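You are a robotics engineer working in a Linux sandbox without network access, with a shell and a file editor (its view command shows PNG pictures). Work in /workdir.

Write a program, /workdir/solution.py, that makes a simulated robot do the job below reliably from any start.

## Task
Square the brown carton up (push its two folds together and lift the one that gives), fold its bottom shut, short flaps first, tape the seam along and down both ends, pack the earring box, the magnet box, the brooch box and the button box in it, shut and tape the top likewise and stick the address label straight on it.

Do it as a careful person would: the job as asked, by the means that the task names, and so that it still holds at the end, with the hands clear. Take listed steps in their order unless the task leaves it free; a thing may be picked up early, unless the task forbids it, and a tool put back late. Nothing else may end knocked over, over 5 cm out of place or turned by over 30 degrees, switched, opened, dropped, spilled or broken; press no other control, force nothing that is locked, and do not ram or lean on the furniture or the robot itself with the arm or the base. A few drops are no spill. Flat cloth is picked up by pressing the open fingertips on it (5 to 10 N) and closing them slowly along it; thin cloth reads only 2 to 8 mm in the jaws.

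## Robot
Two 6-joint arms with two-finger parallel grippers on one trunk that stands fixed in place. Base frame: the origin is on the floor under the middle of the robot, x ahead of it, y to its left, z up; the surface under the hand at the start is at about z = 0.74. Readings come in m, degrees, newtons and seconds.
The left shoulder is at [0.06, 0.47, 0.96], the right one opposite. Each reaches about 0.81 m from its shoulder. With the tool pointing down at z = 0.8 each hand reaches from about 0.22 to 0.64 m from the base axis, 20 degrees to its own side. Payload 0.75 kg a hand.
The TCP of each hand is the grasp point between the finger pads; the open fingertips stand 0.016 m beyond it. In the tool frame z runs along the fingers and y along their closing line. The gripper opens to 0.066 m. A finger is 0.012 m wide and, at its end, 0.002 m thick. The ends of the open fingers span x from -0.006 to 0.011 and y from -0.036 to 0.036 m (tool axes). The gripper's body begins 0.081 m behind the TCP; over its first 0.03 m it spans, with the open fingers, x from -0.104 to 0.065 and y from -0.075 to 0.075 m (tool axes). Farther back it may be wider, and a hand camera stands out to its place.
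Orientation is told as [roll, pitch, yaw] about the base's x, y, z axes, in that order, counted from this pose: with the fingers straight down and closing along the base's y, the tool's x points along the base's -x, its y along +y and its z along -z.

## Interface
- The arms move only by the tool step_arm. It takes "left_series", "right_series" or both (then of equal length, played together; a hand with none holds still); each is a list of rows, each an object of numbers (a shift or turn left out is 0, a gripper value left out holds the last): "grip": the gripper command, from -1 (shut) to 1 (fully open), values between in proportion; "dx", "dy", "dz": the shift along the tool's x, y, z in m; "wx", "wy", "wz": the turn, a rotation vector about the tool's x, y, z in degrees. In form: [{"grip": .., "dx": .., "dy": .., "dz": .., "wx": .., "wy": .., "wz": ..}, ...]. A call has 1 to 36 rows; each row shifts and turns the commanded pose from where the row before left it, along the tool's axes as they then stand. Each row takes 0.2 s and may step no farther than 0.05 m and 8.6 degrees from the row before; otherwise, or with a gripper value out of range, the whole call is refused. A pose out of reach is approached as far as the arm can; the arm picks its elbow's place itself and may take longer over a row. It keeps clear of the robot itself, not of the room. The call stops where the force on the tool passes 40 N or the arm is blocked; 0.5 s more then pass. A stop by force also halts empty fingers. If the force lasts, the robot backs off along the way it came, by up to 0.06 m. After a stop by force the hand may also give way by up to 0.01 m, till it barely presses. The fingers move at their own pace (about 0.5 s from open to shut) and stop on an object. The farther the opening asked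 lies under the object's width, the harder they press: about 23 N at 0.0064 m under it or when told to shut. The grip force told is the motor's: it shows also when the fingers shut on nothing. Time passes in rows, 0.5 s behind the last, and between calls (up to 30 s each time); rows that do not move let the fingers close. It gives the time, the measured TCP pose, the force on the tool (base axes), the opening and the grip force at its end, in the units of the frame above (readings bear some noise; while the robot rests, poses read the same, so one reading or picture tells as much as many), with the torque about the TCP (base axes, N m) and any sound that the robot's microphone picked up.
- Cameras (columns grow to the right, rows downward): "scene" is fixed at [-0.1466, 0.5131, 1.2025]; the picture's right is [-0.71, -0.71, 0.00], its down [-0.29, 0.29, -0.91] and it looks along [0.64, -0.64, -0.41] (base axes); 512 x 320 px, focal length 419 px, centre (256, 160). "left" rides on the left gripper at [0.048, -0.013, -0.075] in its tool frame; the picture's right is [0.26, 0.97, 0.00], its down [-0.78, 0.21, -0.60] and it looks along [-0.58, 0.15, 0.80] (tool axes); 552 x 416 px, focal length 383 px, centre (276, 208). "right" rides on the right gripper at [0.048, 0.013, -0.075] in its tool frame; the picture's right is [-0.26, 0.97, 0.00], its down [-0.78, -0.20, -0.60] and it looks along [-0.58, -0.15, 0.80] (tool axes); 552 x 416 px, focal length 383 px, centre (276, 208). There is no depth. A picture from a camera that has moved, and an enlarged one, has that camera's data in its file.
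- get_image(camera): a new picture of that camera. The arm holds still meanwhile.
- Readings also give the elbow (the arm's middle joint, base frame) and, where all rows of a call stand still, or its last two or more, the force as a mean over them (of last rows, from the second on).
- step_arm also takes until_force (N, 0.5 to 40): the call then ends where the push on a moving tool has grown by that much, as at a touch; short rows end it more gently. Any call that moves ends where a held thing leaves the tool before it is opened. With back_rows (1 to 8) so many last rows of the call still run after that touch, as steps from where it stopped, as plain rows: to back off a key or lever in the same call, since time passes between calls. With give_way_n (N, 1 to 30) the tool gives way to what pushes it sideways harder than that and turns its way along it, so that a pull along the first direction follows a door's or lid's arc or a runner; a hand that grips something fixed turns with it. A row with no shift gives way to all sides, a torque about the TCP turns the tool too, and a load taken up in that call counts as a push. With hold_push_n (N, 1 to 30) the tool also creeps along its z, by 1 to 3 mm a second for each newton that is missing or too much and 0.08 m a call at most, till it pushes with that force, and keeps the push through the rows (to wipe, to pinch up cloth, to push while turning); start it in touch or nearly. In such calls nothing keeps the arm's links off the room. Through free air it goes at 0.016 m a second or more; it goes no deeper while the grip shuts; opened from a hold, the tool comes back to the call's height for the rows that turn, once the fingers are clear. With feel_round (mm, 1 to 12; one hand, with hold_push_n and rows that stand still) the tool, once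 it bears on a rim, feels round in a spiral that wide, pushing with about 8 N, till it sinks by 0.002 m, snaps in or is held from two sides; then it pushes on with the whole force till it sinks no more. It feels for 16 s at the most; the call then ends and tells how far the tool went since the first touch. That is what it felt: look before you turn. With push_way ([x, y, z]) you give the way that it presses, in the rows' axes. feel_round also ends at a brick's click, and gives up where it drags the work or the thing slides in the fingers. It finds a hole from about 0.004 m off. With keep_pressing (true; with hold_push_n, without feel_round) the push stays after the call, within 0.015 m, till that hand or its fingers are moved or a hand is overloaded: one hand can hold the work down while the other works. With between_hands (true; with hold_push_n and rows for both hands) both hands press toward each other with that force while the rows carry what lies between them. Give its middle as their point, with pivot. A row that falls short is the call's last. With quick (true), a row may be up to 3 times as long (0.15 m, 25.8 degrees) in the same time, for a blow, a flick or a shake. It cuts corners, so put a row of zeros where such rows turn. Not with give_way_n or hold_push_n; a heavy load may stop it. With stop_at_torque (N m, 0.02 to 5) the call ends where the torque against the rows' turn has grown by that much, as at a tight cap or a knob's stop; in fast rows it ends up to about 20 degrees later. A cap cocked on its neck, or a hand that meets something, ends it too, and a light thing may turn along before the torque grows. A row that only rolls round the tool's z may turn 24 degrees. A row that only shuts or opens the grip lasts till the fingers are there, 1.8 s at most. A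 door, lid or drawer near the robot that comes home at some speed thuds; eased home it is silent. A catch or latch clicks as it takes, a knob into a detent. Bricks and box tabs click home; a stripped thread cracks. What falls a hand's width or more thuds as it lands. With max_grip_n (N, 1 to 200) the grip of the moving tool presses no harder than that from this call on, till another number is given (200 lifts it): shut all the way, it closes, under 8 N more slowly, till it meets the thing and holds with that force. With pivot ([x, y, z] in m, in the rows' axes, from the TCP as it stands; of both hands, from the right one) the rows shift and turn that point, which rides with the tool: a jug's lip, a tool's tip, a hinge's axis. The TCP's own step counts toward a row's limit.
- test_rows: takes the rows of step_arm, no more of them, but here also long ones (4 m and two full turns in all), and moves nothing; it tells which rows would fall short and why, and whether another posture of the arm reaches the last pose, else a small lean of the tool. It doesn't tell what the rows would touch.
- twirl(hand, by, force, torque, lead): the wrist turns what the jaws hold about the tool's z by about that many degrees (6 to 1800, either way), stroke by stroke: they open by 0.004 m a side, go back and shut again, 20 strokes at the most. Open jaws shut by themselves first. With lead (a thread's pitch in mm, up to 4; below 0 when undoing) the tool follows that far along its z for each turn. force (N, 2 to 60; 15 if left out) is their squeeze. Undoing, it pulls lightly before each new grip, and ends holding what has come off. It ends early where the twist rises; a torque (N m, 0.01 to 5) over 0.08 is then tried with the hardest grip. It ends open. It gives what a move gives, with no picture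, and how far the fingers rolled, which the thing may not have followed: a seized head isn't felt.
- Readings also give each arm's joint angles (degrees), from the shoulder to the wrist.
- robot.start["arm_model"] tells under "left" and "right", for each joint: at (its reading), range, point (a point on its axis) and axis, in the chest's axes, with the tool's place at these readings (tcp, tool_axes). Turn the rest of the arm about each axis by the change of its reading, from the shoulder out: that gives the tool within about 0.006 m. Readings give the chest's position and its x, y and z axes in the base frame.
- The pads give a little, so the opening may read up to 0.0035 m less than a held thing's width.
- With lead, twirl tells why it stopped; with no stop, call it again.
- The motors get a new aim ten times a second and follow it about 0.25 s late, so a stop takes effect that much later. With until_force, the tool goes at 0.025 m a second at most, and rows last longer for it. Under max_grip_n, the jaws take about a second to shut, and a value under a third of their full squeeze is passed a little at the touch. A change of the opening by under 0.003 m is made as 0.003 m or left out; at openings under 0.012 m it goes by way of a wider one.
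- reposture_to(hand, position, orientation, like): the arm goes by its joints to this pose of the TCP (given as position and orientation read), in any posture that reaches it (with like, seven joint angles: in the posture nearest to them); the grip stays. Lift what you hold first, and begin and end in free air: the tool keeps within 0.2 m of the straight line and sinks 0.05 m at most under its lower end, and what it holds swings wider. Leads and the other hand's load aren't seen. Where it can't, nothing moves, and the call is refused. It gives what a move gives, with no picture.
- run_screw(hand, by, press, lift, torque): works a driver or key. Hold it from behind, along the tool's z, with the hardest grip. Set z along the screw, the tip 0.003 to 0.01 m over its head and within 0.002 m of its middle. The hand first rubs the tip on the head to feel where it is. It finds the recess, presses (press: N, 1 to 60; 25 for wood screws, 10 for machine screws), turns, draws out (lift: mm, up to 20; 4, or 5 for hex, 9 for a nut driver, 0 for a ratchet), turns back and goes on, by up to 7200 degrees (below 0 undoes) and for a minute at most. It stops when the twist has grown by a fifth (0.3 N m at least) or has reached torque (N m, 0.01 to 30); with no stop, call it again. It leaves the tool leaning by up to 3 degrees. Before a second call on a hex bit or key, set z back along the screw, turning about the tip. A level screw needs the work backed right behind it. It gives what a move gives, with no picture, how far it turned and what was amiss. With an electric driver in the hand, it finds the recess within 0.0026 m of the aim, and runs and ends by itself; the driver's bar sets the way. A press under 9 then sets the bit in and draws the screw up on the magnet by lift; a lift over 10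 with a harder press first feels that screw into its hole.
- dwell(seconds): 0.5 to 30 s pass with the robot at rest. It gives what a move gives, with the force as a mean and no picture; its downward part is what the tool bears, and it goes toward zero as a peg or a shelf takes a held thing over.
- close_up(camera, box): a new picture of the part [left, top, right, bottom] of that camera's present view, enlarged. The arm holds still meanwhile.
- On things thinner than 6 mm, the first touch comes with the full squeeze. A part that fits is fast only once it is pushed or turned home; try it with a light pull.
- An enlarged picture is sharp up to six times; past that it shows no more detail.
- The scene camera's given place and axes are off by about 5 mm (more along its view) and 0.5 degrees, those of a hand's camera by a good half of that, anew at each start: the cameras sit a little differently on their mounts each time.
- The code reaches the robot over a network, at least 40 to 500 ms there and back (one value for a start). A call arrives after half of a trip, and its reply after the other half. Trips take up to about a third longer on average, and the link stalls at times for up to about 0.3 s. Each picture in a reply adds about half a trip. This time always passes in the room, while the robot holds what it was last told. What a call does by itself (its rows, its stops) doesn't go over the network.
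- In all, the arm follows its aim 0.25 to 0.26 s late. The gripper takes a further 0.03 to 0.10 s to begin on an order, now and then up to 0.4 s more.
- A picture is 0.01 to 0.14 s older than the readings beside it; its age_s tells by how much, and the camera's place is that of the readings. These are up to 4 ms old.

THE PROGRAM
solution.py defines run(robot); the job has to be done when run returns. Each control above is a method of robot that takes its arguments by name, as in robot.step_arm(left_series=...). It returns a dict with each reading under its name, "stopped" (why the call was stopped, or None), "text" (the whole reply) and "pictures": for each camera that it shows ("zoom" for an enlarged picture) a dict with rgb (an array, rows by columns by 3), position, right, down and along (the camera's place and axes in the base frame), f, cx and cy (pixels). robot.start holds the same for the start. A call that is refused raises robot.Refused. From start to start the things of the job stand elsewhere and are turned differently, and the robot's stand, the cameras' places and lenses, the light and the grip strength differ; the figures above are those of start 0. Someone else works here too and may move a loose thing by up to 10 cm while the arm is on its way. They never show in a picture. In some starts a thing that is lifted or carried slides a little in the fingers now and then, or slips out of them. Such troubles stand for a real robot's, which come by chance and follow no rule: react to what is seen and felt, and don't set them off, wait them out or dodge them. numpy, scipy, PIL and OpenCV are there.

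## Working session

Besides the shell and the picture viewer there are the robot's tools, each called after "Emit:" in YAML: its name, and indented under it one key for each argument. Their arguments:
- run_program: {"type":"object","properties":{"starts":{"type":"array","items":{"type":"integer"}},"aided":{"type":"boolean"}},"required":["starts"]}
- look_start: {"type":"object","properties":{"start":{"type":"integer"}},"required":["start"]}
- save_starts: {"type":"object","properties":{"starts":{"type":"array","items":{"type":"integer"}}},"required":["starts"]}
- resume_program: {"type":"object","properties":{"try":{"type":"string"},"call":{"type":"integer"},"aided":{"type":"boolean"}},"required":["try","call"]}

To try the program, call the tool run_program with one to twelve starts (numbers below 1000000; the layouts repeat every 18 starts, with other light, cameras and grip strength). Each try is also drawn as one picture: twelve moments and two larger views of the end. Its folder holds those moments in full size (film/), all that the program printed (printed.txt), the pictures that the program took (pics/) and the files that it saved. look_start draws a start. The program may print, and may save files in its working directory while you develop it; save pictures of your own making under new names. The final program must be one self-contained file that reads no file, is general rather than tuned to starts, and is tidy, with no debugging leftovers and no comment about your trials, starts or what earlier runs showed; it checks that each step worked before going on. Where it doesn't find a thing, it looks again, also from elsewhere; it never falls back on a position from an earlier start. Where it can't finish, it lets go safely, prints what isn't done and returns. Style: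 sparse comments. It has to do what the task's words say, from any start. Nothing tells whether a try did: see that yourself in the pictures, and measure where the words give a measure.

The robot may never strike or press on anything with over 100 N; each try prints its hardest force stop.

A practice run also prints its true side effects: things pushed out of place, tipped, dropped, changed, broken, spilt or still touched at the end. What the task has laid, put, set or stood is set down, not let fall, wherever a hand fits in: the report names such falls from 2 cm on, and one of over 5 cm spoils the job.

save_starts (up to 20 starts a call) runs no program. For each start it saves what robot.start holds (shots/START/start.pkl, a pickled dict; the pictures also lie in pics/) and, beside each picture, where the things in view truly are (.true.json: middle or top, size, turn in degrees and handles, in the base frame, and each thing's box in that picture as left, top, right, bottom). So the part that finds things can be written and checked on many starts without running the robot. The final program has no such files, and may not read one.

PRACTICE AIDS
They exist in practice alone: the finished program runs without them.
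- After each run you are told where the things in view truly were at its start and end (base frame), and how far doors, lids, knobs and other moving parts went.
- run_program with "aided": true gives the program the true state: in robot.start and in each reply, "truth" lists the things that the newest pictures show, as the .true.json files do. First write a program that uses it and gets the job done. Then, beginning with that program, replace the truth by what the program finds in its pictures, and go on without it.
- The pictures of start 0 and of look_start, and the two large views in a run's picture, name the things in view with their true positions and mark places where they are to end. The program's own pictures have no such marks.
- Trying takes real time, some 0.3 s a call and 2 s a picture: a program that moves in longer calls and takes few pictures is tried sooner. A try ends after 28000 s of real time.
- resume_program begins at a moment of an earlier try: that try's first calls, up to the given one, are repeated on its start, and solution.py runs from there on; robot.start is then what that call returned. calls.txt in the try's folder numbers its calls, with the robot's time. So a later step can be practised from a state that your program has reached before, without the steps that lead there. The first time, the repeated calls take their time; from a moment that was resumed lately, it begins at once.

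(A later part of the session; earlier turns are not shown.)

```bash
cd /workdir; ls; wc -l src/*.py
```

```text
ck
dev
pics
runs
shots
solution.py
src
start0
tmp
   187 src/10_core.py
   291 src/12_robot.py
   221 src/13_things.py
   175 src/14_plan.py
   157 src/20_calib.py
   172 src/25_fit.py
   194 src/30_see.py
   319 src/40_job.py
   146 src/42_square.py
   206 src/45_tape.py
    90 src/48_label.py
   108 src/49_work.py
  2266 total
```

```bash
cd /workdir; cat src/42_square.py
```

```text
    # ------------------------------------------------------------ squaring up

    def feel_table(self, hand, pose):
        """How far above the pose the fingers stand when they touch the table."""
        return -self.press(hand, pose, -4 * Z, pose.p)

    def scoop_way(self, carton, u, lean, level=(0, 0)):
        """The left fingers pin the rim of the undermost flap while a right finger lifts the fold that gives."""
        ground = carton.ground
        R = spin(0, 25) @ spin(1, -lean) @ DOWN
        pin = [ground @ with_point(R, vec(0.003 + 0.008 * np.sign(lean), -0.002, 0.016), vec(u, v, z + level[0]))
               for v, z in ((-0.131, 0.035), (-0.132, 0), (-0.131, 0.0065), (-0.117, 0.0065), (-0.116, -0.002))]

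        def finger(u, z, tilt=42):
            return ground @ with_point(spin(2, 90) @ spin(0, tilt) @ spin(2, 0) @ DOWN, TIP - 0.034 * Y, vec(u, -0.02, z + level[1]))

        arc = [finger(0.106 + 0.142 * np.cos(np.radians(a)), 0.003 + 0.142 * np.sin(np.radians(a)), 42 + 0.3 * a) for a in range(0, 46, 5)]
        return {'left': pin, 'right': [finger(0.275, 0.035), finger(0.275, 0.0008), finger(0.272, 0.003)] + arc + arc[-2:2:-1] + [finger(0.285, 0.04)]}

    def push_way(self, carton, azimuth, lean, level=(0, 0)):
        """The left fingers back one fold; the right ones push the other toward it and on past square."""
        ground = carton.ground
        R = spin(2, azimuth) @ spin(1, -lean) @ DOWN
        back = [ground @ with_point(R, TIP + 0.006 * X, vec(u, -0.025, z + level[0])) for u, z in ((-0.125, 0.04), (-0.12, 0.005), (-0.113, -0.001))]

        def fold(angle):
            return vec(0.107 + 0.152 * np.cos(np.radians(angle)), -0.025, 0.006 + level[1] + 0.15 * np.sin(np.radians(angle)))

        def finger(side, at):
            return ground @ with_point(spin(2, 90) @ spin(0, 28) @ DOWN, TIP + side * 0.0225 * Y, at)

        outer = lambda a, ahead=0.006: finger(-1, fold(a) - ahead * unit(fold(a) - fold(0) + 0.364 * X) - (0.006, 0, 0.015))
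        inner = lambda a, deep: finger(1, fold(a) + (max(a - 95, 0) * 0.0005 - 0.046, 0, -deep))
        first = max(carton.shear, 12)
        over = [inner(a, 0) for a in np.linspace(91, 135, 12)] + [inner(a, 0.002) for a in np.linspace(135, 80, 8)] + [inner(80, -0.045)]
        if first > 80:
            return {'right': [inner(first, -0.045), inner(first, 0.002)] + over}
        return {'left': back, 'right': [outer(first, -0.03) + 0.03 * Z, outer(first, -0.02)] + [outer(a) for a in np.linspace(first, 86, 14)] + over}

    SCOOPS = [(abs(u + 0.01) * 5 + lean / 200, u, lean) for u in (-0.01, -0.04, 0.02) for lean in (0, 20, 35, 44)]
    PUSHES = [(abs(azimuth) / 100 + (46 - lean) / 30, azimuth, lean) for azimuth in (0, 15, -15, 30) for lean in (46, 42)]

    def squarable(self, carton, spare):
        sheared = [carton.sheared(angle) for angle in (2, 135)]
        return (self.room_for(*sheared) > 0.003 + spare
                and all(self.choose(lambda *choices: way(carton, *choices), options, gap, ['carton', 'table'], {'carton': carton}, enough=0, least=0.05 + 35 * spare)
                        for way, options, gap in ((self.scoop_way, self.SCOOPS, {'left': 0, 'right': 0.066}),
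                                                  (self.push_way, self.PUSHES, {'left': 0, 'right': 0.045}))))

    def drag_way(self, start, shift, pivot=0.0, angle=0.0, lean=0.0):
        """The right fingertips drag the flat carton, as it would lie shifted by start; the left ones hold the point it turns about."""
        carton = self.carton
        ground, slope = carton.ground + start, np.sin(np.radians(carton.shear))
        stops = [ground.about(ground @ (pivot * X), Z * angle * s) + shift * s for s in np.linspace(0, 1, 7)]
        if self.room_for(*map(carton.laid, stops[::2])) < min(0.006, self.room_for(carton) - 0.001):
            return None
        tips = [stop @ with_point(spin(2, 90) @ DOWN, TIP, vec(0.19 * (slope < 0.9), 0, 0.007 + 0.15 * slope)) for stop in stops]
        ways = {'right': [tips[0] + 0.04 * Z] + tips}
        if angle:
            pin = with_point(spin(2, -90) @ spin(1, -lean) @ DOWN, TIP + 0.006 * X, ground @ vec(pivot, 0, 0.007 + (pivot + 0.105) * slope))
            ways['left'] = [pin + 0.04 * Z, pin]
        return ways

    def drag(self, *move):
        self.reach('carton', lambda: self.drag_way(0, *move), [(0,)], 'slide the carton', {'left': 0, 'right': 0.066}, ['table'])
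        ways, force = self.drag_way(0, *move), 7 if self.carton.shear < 60 else 5
        beyond = {hand: self.press(hand, poses[1], -force * Z, poses[1].p) for hand, poses in ways.items()}
        tips = ways['right'][1:]
        push = force * (0.4 * unit(tips[-1].p - tips[-2].p + 1e-9) - Z)
        self.move(right=[self.right.bearing(tip - beyond['right'] * Z, push) for tip in tips[1:]], step=0.01, twist=3, rest=2)
        self.things['carton'] = self.carton.laid(tips[-1] @ tips[0].inv @ self.carton.ground)
        self.lift_off(*ways)
        self.observe('carton')

    def lay_out(self):
        """Brings the flat carton to where both hands have room to square it up."""
        goal = None
        for attempt in range(12):
            carton = self.carton
            here = np.r_[carton.ground.p[:2], carton.yaw]
            there = goal is not None and norm((goal - here) * (1, 1, 0.003)) < 0.012
            if self.squarable(carton, 0 if there or attempt > 5 else 0.005):
                return
            if goal is None or not self.squarable(carton.laid(flat(*goal)), 0.002):
                places = sorted(np.array(list(product(np.arange(0.4, 0.48, 0.0075), np.arange(-0.21, 0, 0.02), range(-113, -75, 4)))),
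                                key=lambda place: norm((place - here) * (1, 1, 0.002)) + 0.06 * (abs(place[2] - here[2]) > 3))
                goal = next((place for spare in (0.01, 0.006, 0.002) for place in places if self.squarable(carton.laid(flat(*place)), spare)), None)
            if goal is None:
                break
            angle = goal[2] - here[2]
            options = [(0.6 * (1 - share) + np.hypot(dx, dy) * 3 + 0.2 * bool(dx or dy), vec(dx, dy, 0), 0, pivot, angle * share, lean)
                       for dx, dy, share, pivot, lean in product((0, -0.025, 0.025, -0.05, 0.05), (0, 0.04, 0.08), (1, 0.6, 0.3), (0.02, -0.07), (30, 46))]
            chosen = abs(angle) > 2 and self.choose(self.drag_way, options, 0.0, ['carton', 'table'], enough=0.4, least=0.05)
            if not chosen:
                self.drag(np.r_[(goal - here)[:2], 0])
            elif chosen[0][0].any():
                self.drag(chosen[0][0])
            else:
                self.drag(*chosen[0][1:])
        raise Trouble('there is no room to square the carton up')

    def lift_fold(self, level):
        self.lay_out()
        way = lambda *choices: self.scoop_way(self.carton, *choices, level)
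        choices = self.reach('carton', way, self.SCOOPS, 'lift a fold', {'left': 0, 'right': 0.066}, ['table'])
        for k, hand in enumerate(HANDS):
            level[k] += self.feel_table(hand, way(*choices)[hand][1])
        pin, scoop = way(*choices).values()
        self.move(left=pin[2] + 0.006 * Z, right=scoop[2] + 0.006 * Z)
        self.move(left=pin[2], right=scoop[2], rest=1)
        self.settle(*HANDS, within=0.001)
        self.move(left=pin[3], step=0.005, rest=1)
        self.press('left', pin[3] - 0.003 * Z, -9 * Z, pin[3] @ TIP)
        self.move(right=scoop[3], step=0.005, rest=1)
        self.move(right=scoop[4:], step=0.012, rest=1)
        self.move(left=[pin[2] + 0.008 * Z, pin[0]], rest=1)
        self.things['carton'] = self.carton.sheared(15)

    def push_folds(self, level):
        way = lambda *choices: self.push_way(self.carton, *choices, level)
        ways = way(*self.reach('carton', way, self.PUSHES, 'push the folds together', {'left': 0, 'right': 0.045}, ['table'],
                               lambda: {'carton': self.carton.sheared(min(self.carton.shear, 12))}))
        back, push = ways.get('left'), ways['right']
        self.move(left=back and back[1:], right=[push[1]] * 2, step=0.01, rest=1)
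        self.move(right=push[2:-20], step=0.015, rest=1)
        # Past square, only the friction under a firm downward push keeps the carton from sliding.
        tip = TIP + 0.0225 * Y
        beyond = self.press('right', push[-21], -14 * Z, push[-21] @ tip)
        self.things['carton'] = self.carton.sheared(91)
        if back:
            self.move(left=[back[1] + 0.01 * Z, back[0] - 0.12 * self.carton.pose.R[:, 0] + 0.02 * Z])
        self.move(right=[self.right.bearing(pose - beyond * Z, -force * Z, pose @ tip)
                         for pose, force in zip(push[-20:-9], np.interp(range(11), (4, 10), (14, 6)))], step=0.006, rest=1)
        self.call('dwell', seconds=5)
        self.move(right=push[-9:], step=0.015, rest=1)
        self.things['carton'] = self.carton.sheared(88)

    def square(self):
        level = [0.0, 0.0]
        for attempt in range(9):
            if abs(self.carton.shear - 90) < 3 + attempt:
                return
            (self.lift_fold if self.carton.shear < 8 else self.push_folds)(level)
            self.observe('carton')
        raise Trouble('the carton does not square up')
```

```bash
cd /workdir; cat src/10_core.py src/12_robot.py
```

```text
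"""Erects a flat carton, tapes its bottom, packs four boxes, tapes its top and labels it."""
import copy
from contextlib import suppress
from functools import cache
from itertools import product

import cv2
import numpy as np
from scipy import ndimage, sparse
from scipy.optimize import least_squares
from scipy.sparse.linalg import spsolve
from scipy.spatial.transform import Rotation

X, Y, Z = np.eye(3)
TABLE = 0.74
HANDS = ('left', 'right')
DOWN = np.diag([-1.0, 1.0, -1.0])
CUBE = np.array(list(product((-1, 1), repeat=3)))


class Trouble(Exception):
    pass


def vec(*v):
    return np.array(v, float)


def unit(v):
    return np.asarray(v, float) / np.linalg.norm(v)


def norm(v):
    return float(np.linalg.norm(v))


def wrap(deg, period=360.0):
    return (deg + period / 2) % period - period / 2


def turn(rv):
    """Rotation matrix of a rotation vector in degrees."""
    return cv2.Rodrigues(np.radians(np.asarray(rv, float)))[0]


def spin(axis, degrees):
    """Rotation matrices about a coordinate axis, for one angle or many."""
    a, i, j = np.radians(degrees), (axis + 1) % 3, (axis + 2) % 3
    R = np.zeros(np.shape(a) + (3, 3))
    R[..., axis, axis] = 1
    R[..., i, i] = R[..., j, j] = np.cos(a)
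    R[..., j, i] = np.sin(a)
    R[..., i, j] = -R[..., j, i]
    return R


def rotvec(R):
    return Rotation.from_matrix(R).as_rotvec(degrees=True)


def rpy(roll, pitch, yaw):
    return turn(Z * yaw) @ turn(Y * pitch) @ turn(X * roll) @ DOWN


def heading(v):
    return float(np.degrees(np.arctan2(v[1], v[0])))


def axes(z, y):
    """Tool axes with the fingers along z, closing along y."""
    z = unit(z)
    y = unit(np.asarray(y, float) - z * np.dot(y, z))
    return np.stack([np.cross(y, z), y, z], 1)


class Pose:
    def __init__(self, p, R=None):
        self.p = np.array(p, float)
        self.R = np.eye(3) if R is None else np.array(R, float)

    def __matmul__(self, other):
        if isinstance(other, Pose):
            return Pose(self.p + self.R @ other.p, self.R @ other.R)
        return np.asarray(other) @ self.R.T + self.p

    def __add__(self, shift):
        return Pose(self.p + shift, self.R)

    def __sub__(self, shift):
        return Pose(self.p - shift, self.R)

    @property
    def inv(self):
        return Pose(-self.R.T @ self.p, self.R.T)

    def about(self, point, rv):
        R = turn(rv)
        return Pose(point + R @ (self.p - point), R @ self.R)

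    def toward(self, other, share):
        return Pose(self.p + (other.p - self.p) * share, self.R @ turn(rotvec(self.R.T @ other.R) * share))

    def apart(self, other):
        return norm(other.p - self.p), norm(rotvec(self.R.T @ other.R))


class Block:
    """A cuboid between two corners of a frame: obstacle, occluder and part of a model."""

    def __init__(self, frame, low, high, tint=None, yaw=0):
        low, high = np.minimum(low, high), np.maximum(low, high)
        self.pose, self.half, self.tint = frame @ Pose((low + high) / 2, spin(2, yaw) if yaw else None), (high - low) / 2, tint

    def points(self, spacing):
        ticks = [np.linspace(-h, h, int(2 * h / spacing) + 2) if 2 * h > spacing / 3 else [0.0] for h in self.half]
        return self.pose @ np.stack(np.meshgrid(*ticks), -1).reshape(-1, 3)

    def spheres(self):
        """Rows of centre and radius that roughly fill the block."""
        radius = max(self.half.min(), 0.012)
        ticks = [np.linspace(radius - h, h - radius, int(h / radius) + 1) if h > radius else [0.0] for h in self.half]
        centres = self.pose @ np.stack(np.meshgrid(*ticks), -1).reshape(-1, 3)
        return np.c_[centres, np.full(len(centres), radius * 1.15)]


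class Solid:
    def __init__(self, blocks):
        self.p = np.array([b.pose.p for b in blocks]).reshape(-1, 3)
        self.R = np.array([b.pose.R for b in blocks]).reshape(-1, 3, 3)
        self.half = np.array([b.half for b in blocks]).reshape(-1, 3).T[..., None]
        self.axes = np.ascontiguousarray(self.R.transpose(2, 0, 1))
        self.origin = (self.axes * self.p).sum(2, keepdims=True)

    def distance(self, points):
        d = np.abs(self.axes @ points.T - self.origin) - self.half
        return (np.sqrt((np.maximum(d, 0) ** 2).sum(0)) + np.minimum(d.max(0), 0)).min(0, initial=9.0)

    def depth(self, eye, rays):
        """How many of its lengths each ray runs before it meets the solid."""
        start, step = self.axes @ eye[:, None] - self.origin, self.axes @ rays.T + 1e-12
        a, b = (-self.half - start) / step, (self.half - start) / step
        enter, leave = np.minimum(a, b).max(0), np.maximum(a, b).min(0)
        return np.where((enter <= leave) & (enter > 0), enter, np.inf).min(0, initial=np.inf)


class Camera:
    """A picture and the place it was taken from."""

    def __init__(self, picture):
        self.rgb = np.ascontiguousarray(picture['rgb'])
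        R = np.stack([picture[k] for k in ('right', 'down', 'along')], 1)
        self.pose = Pose(picture['position'], Rotation.from_matrix(R).as_matrix())
        self.f = float(picture['f'])
        self.centre = vec(picture['cx'], picture['cy']) - 0.5
        self.size = vec(self.rgb.shape[1], self.rgb.shape[0])
        self.free = np.full(self.rgb.shape[:2], 9.0, np.float32)

    def project(self, points):
        d = (np.asarray(points) - self.pose.p) @ self.pose.R
        return self.centre + self.f * d[..., :2] / np.maximum(d[..., 2:], 1e-3)

    def rays(self, pixels):
        d = (np.asarray(pixels, float) - self.centre) / self.f
        return np.concatenate([d, np.ones_like(d[..., :1])], -1) @ self.pose.R.T

    def hide(self, points):
        """Notes how deep the view is free where the hull of these points of the robot stands."""
        depth = self.depth(points)
        if (depth > 0.008).sum() > 2:
            hull = cv2.convexHull(np.clip(self.project(points[depth > 0.008]), -2e4, 2e4).astype(np.int32))
            self.free = np.minimum(self.free, cv2.fillConvexPoly(np.full_like(self.free, 9.0), hull, float(max(depth.min(), 0))))

    def depth(self, points):
        return (points - self.pose.p) @ self.pose.R[:, 2]

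    def shows(self, points):
        depth = self.depth(points)
        return (depth > 0.03) & (self.sample(self.free, self.project(points), cv2.INTER_NEAREST) > depth)

    def sample(self, image, pixels, way=cv2.INTER_LINEAR):
        flat = np.clip(pixels, -9, 9999).astype(np.float32).reshape(-1, 2)
        rows = np.resize(flat, (len(flat) // 4096 + 1, min(max(len(flat), 1), 4096), 2))
        values = cv2.remap(image, rows, None, way).reshape((-1,) + image.shape[2:])
        return values[:len(flat)].reshape(pixels.shape[:-1] + image.shape[2:])

    def tint(self, name, pixels):
        return self.sample(self.tints[name], pixels) / np.float32(255)


# ---------------------------------------------------------------- the robot

class Arm:
    """Kinematics and shape of one arm, its calibration and the state of its command."""
    UPPER, FORE, HAND, CRANK = 0.3059, 0.3, 0.2, 11.31
    LOW = vec(-170, -100, 6, -170, -101, -171)
    HIGH = vec(170, 67, 174, 170, 122, 171)
    FRICTION, BINDING = vec(0.14, 0.38, 0.38, 0.14, 0.18, 0.19), vec(0, 1.05, 0, 0, 0, 0)
    SAG = vec(0, 2.05, 0.8, 7.0, 2.5, 0)
    GIVE = vec(0.3, 0.23, 0.23, 0.6, 0.4, 3.0)
    SWEEP = np.radians([0.6, 0.6, 0.45, 0.25, 0.3, 0.15])
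    FINGER = np.array([[0.003, 0.002, 0.010, 0.007], [0.002, 0.005, -0.005, 0.011],
                       [-0.001, 0.009, -0.025, 0.016], [-0.005, 0.013, -0.05, 0.022]])
    PALM = np.array([[x, y, -0.081, 0.014] for x in (-0.019, 0.009) for y in np.linspace(-0.064, 0.064, 6)]
                    + [[-0.082, 0, -0.115, 0.031], [-0.045, 0, -0.135, 0.022]])

    def __init__(self, name, model):
        self.name = name
        self.side = 1 if name == 'left' else -1
        self.shoulder = vec(*model['point'][1]) + vec(0, 0, 0.96)
        self.signs = vec(-self.side, 1, 1, -self.side, 1, -self.side)
        self.offset = np.zeros(6)
        self.mount = Pose(np.zeros(3))
        self.bias = np.zeros(6)
        self.drift = np.zeros(6)
        self.command = self.goal = self.q = self.read = self.read_q = self.force = self.camera = self.lens = None
        self.gap = 0.066
        self.load, self.held = None, np.zeros((0, 4))
        self.weight, self.centre_of_mass = 0.0, np.zeros(3)

    def chain(self, q):
        """Tool pose, joint axes and a point on each axis, for one posture or many."""
        q = np.transpose(q)
        R = spin(2, q[0])
        elbow = self.shoulder + self.UPPER * (R @ spin(1, q[1] + self.CRANK))[..., 2]
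        fore = R @ spin(1, q[1] + q[2] - 90)
        wrist = elbow + self.FORE * fore[..., 0]
        rolled = fore @ spin(0, q[3])
        bent = rolled @ spin(1, q[4])
        tool = bent @ spin(0, q[5]) @ spin(1, 90)
        base = self.shoulder + 0 * elbow
        directions = np.array([R[..., 2], R[..., 1], R[..., 1], fore[..., 0], rolled[..., 1], bent[..., 0]])
        return Pose(wrist + self.HAND * tool[..., 2], tool), directions, np.array([base, base, elbow, wrist, wrist, wrist])

    def forward(self, q):
        return self.chain(q)[0]

    def inverse(self, pose, near):
        w = pose.p - self.HAND * pose.R[:, 2] - self.shoulder
        a, b = self.UPPER, self.FORE
        d = np.clip(norm(w), 0.05, a + b - 1e-6)
        lift = np.degrees(np.arctan2(w[2], np.hypot(w[0], w[1])) + np.arccos((a * a + d * d - b * b) / (2 * a * d)))
        slope = lift - 180 + np.degrees(np.arccos((a * a + b * b - d * d) / (2 * a * b)))
        q = vec(heading(w), 90 - lift - self.CRANK, lift + self.CRANK - slope, 0, 0, 0)
        M = spin(1, slope) @ spin(2, -q[0]) @ pose.R @ spin(1, -90)
        wrist = np.degrees([np.arctan2(M[1, 0], -M[2, 0]), np.arccos(np.clip(M[0, 0], -1, 1)), np.arctan2(M[0, 1], M[0, 2])])
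        options = [near[3:] + wrap(v - near[3:]) for v in (wrist, vec(wrist[0] + 180, -wrist[1], wrist[2] + 180))]
        q[3:] = min(options, key=lambda v: norm(v - near[3:]))
        return q

    def postures(self, pose):
        q = self.inverse(pose, vec(0, 0, 0, 0, 90, 0))
        return [np.r_[q[:3], wrap(w)] for w in (q[3:], vec(q[3] + 180, -q[4], q[5] + 180))]

    def track(self, poses, q, step=0.025, twist=8.0):
        """Joint angles along straight lines through the poses, beginning at q."""
        qs = [q]
        for a, b in zip(poses, poses[1:]):
            shift, angle = a.apart(b)
            n = int(max(shift / step, angle / twist)) + 1
            for k in range(1, n + 1):
                qs.append(self.inverse(a.toward(b, k / n), qs[-1]))
        return np.array(qs)

    def margin(self, q):
        """Degrees left before a joint limit or the stretched elbow."""
        q = np.atleast_2d(q)
        r = q - self.offset
        return float(min((r - self.LOW).min(), (self.HIGH - r).min(), q[:, 2].min() - self.CRANK - 12))

    def bend(self, q):
        """Degrees from the straight wrist, near which rows can't be followed."""
        return np.abs(q[..., 4] - self.offset[4])

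    def hand(self, gap=None):
        """Rows of centre and radius in the tool's frame: 17 for wrist and palm, then the fingers and what they hold."""
        finger = self.FINGER + [0, (self.gap if gap is None else gap) / 2, 0, 0]
        return np.vstack([[[0, 0, -0.16, 0.034], [0, 0, -0.122, 0.034], [0.049, -0.013 * self.side, -0.088, 0.021]],
                          self.PALM, finger, finger * [1, -1, 1, 1], self.held])

    def body(self, q, gap=None):
        """Centres and radii of spheres that cover the arm: 10 for the links, then the hand."""
        (tool, _, joints), hand = self.chain(q), self.hand(gap)
        centres = np.concatenate([np.linspace(joints[1], joints[2], 7, axis=-2)[..., 3:, :],
                                  np.linspace(joints[2], joints[3], 7, axis=-2)[..., 1:, :],
                                  tool.p[..., None, :] + hand[:, :3] @ np.swapaxes(tool.R, -1, -2)], -2)
        return centres, np.r_[[0.042] * 4, [0.036] * 6, hand[:, 3]]

    def uprightness(self, qs):
        """How far the top of the held thing points up, from -1 to 1."""
        return self.forward(qs).R[:, 2] @ self.load[1].pose.R[:, 2] if self.load else np.ones(len(qs))

    def hulls(self, q):
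        """Convex pieces of the arm, for masking pictures."""
        tool = self.forward(q)
        for s in (1, -1):
            yield tool @ np.array([[x, s * (self.gap / 2 + y), 0.0175 - d] for d in np.linspace(0, 0.09, 19)
                                   for x in (-0.0045 - 0.42 * d, 0.0105 + 0.17 * d) for y in (-0.0012, 0.004 + 0.42 * d)])
        ball = Rotation.create_group('O').apply(unit([1, 2, 3])) * 1.3
        centres, radii = self.body(q)
        for group in (np.s_[:4], np.s_[3:10], np.s_[9:12], np.s_[13:25], np.s_[25:27], np.s_[11:13]):
            yield (centres[group, None] + radii[group, None, None] * ball).reshape(-1, 3)

    def bearing(self, pose, force, at=None):
        """The aim with which the soft joints, standing at pose, push with that force."""
        q = self.inverse(pose, self.q)
        tool, directions, points = self.chain(q)
        torque = (directions * np.cross((pose.p if at is None else at) - points, force)).sum(1)
        return pose @ tool.inv @ self.forward(q + self.GIVE * torque)

    def motor_aim(self, q, drift):
        """The pose to command so that the sagging, sticking joints arrive at q."""
        tool, directions, points = self.chain(q)
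        lever = lambda j, p: np.cross(p - points[j], -Z) @ directions[j]
        hand = tool.p - 0.11 * tool.R[:, 2]
        load = vec(0, 0.4 * lever(1, points[2]) + 0.6 * lever(1, points[3]), 0.4 * lever(2, points[3]), 0, 0, 0)
        load += [0.7 * lever(j, hand) for j in range(6)]
        carried = self.weight * vec(*[lever(j, tool @ self.centre_of_mass) for j in range(6)])
        friction = self.FRICTION + self.BINDING * np.abs(load + 0.11 * carried)
        return self.forward(q - self.offset - self.SAG * load - self.GIVE * carried + friction * drift + self.bias)

    def take(self, reading):
        self.read = Pose(reading[self.name + '_position'], rpy(*reading[self.name + '_orientation']))
        near = np.delete(reading[self.name + '_joint angles'], 2) * self.signs
        self.read_q = self.inverse(self.read, near)
        self.gap = reading[self.name + '_finger_gap']
        self.force = vec(*reading[self.name + '_force'])

    @property
    def now(self):
        return self.forward(self.read_q + self.offset)

    def rebase(self):
        self.q = self.read_q + self.offset
        self.goal = self.forward(self.q)

    def true_camera(self, pose, read_q):
        return self.forward(read_q + self.offset) @ self.forward(read_q).inv @ pose @ self.mount


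class Rig:
    """Both arms and the cameras, in calibrated coordinates."""

    def __init__(self, robot):
        self.robot = robot
        self.arms = {h: Arm(h, robot.start['arm_model'][h]) for h in HANDS}
        self.left, self.right = self.arms['left'], self.arms['right']
        self.scene = Camera(robot.start['pictures']['scene'])
        self.take(robot.start)
        for arm in self.arms.values():
            arm.rebase()
            arm.command = arm.read
            arm.camera = Camera(robot.start['pictures'][arm.name])
            arm.lens = arm.read.inv @ arm.camera.pose

    def take(self, reading):
        self.reading = reading
        for arm in self.arms.values():
            arm.take(reading)

    def call(self, name, **arguments):
        reply = getattr(self.robot, name)(**arguments)
        if 'left_position' in reply:
            self.take(reply)
        return reply

    def look(self, name, box=None):
        if box is None:
            view = Camera(self.call('get_image', camera=name)['pictures'][name])
        else:
            view = Camera(self.call('close_up', camera=name, box=[int(b) for b in box])['pictures']['zoom'])
        view.name, view.told = name, view.pose
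        if name == 'scene':
            view.pose = self.scene.pose
        else:
            arm = self.arms[name]
            view.read_q = arm.read_q
            view.pose = arm.true_camera(view.told, view.read_q)
        for arm in self.arms.values():
            for k, hull in enumerate(arm.hulls(arm.read_q + arm.offset)):
                if k < 2 or arm.name != name:
                    view.hide(hull)
        return view

    def reposture(self, hand, q):
        """Goes by the joints, which also pins the commanded pose down."""
        arm = self.arms[hand]
        arm.drift = np.sign(q - arm.q)
        aim = arm.motor_aim(q, arm.drift)
        angles = Rotation.from_matrix(aim.R @ DOWN).as_euler('xyz', degrees=True)
        self.call('reposture_to', hand=hand, position=aim.p.tolist(), orientation=angles.tolist(),
                  like=np.insert((q - arm.offset) * arm.signs, 2, 0).tolist())
        arm.command, arm.q, arm.goal = aim, q.copy(), arm.forward(q)

    def move(self, left=None, right=None, step=0.03, twist=7.0, **options):
        """Straight lines through the given poses."""
        ways = {h: w if isinstance(w, list) else [w] for h, w in zip(HANDS, (left, right)) if w is not None}
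        tracks = {h: [] for h in ways}
        at = {h: self.arms[h].goal for h in ways}
        q = {h: self.arms[h].q for h in ways}
        for leg in zip(*ways.values()):
            spans = np.array([at[h].apart(to) for h, to in zip(ways, leg)]).max(0)
            n = max(1, int(np.ceil(max(spans[0] / step, spans[1] / twist) - 1e-6)))
            for h, to in zip(ways, leg):
                for k in range(1, n + 1):
                    q[h] = self.arms[h].inverse(at[h].toward(to, k / n), q[h])
                    tracks[h].append(q[h])
                at[h] = to
        self.play(tracks, **options)

    def swing(self, left=None, right=None, pace=6.5, **options):
        """Straight lines in joint space to the given joint angles."""
        ends = {h: q for h, q in zip(HANDS, (left, right)) if q is not None}
        n = max(1, int(np.ceil(max(np.abs(q - self.arms[h].q).max() for h, q in ends.items()) / pace)))
        self.play({h: list(np.linspace(self.arms[h].q, q, n + 1)[1:]) for h, q in ends.items()}, **options)

    def play(self, tracks, grip=None, rest=0, **options):
        grips = grip if isinstance(grip, dict) else {h: grip for h in tracks}
        steps = {}
        for h, track in tracks.items():
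            arm = self.arms[h]
            q, drift, steps[h] = arm.q, arm.drift, []
            for to in track + track[-1:] * rest:
                if arm.margin(to) < min(-2.0, arm.margin(q) - 0.01):
                    raise Trouble(f'a place is out of reach of the {h} arm')
                drift = np.clip(drift + (to - q) / 0.12, -1, 1)
                steps[h].append((to, drift, arm.motor_aim(to, drift)))
                q = to
        rows = {h: [] for h in tracks}
        last = {h: self.arms[h].command for h in tracks}
        for group in zip(*steps.values()):
            spans = np.array([last[h].apart(s[2]) for h, s in zip(tracks, group)]).max(0)
            n = max(1, int(np.ceil(max(spans[0] / 0.048, spans[1] / 8.4))))
            for h, (q, drift, aim) in zip(tracks, group):
                rows[h] += [(q, drift, last[h].toward(aim, k / n)) for k in range(1, n + 1)]
                last[h] = aim
        for first in range(0, len(next(iter(rows.values()))), 36):
            series = {}
            for h in tracks:
                arm, series[h + '_series'] = self.arms[h], []
                for q, drift, aim in rows[h][first:first + 36]:
                    d = arm.command.inv @ aim
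                    row = dict(zip(('dx', 'dy', 'dz', 'wx', 'wy', 'wz'), np.r_[d.p, rotvec(d.R)].tolist()))
                    if grips.get(h) is not None:
                        row['grip'] = float(grips[h])
                    series[h + '_series'].append(row)
                    arm.command, arm.q, arm.drift = aim, q, drift
                arm.goal = arm.forward(arm.q)
            reply = self.call('step_arm', **series, **options)
            short = 'out of reach' in reply['text']
            if short or reply['stopped']:
                for h in tracks:
                    arm = self.arms[h]
                    arm.command = arm.read
                    arm.rebase()
                    if short:
                        with suppress(self.robot.Refused):
                            self.reposture(h, arm.q)
                raise Trouble('a move stopped short: ' + (reply['stopped'] or 'out of reach'))

    def grip(self, hand, gap, rest=1, **options):
        value = np.clip(gap / 0.033 - 1, -1, 1)
        self.play({hand: [self.arms[hand].q]}, grip=value, rest=rest, **options)
        return self.arms[hand].gap

    def settle(self, *hands, within=0.0015, tries=3):
        """Takes up what the joints still lack of the goal; for free air."""
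        for _ in range(tries):
            late = [h for h in hands if self.arms[h].now.apart(self.arms[h].goal)[0] > within
                    or self.arms[h].now.apart(self.arms[h].goal)[1] > within * 500]
            if not late:
                break
            for h in late:
                arm = self.arms[h]
                error = np.clip(arm.q - arm.read_q - arm.offset, -2, 2)
                back = (error * arm.drift < 0) & (np.abs(error) > 0.15)
                arm.bias = np.clip(arm.bias + np.where(error * arm.drift > 0, 0.9, 0.6 * back) * error, -3, 3)
                arm.drift = np.where(back | (error * arm.drift > 0), np.sign(error), arm.drift)
            self.play({h: [self.arms[h].q] for h in late})
```

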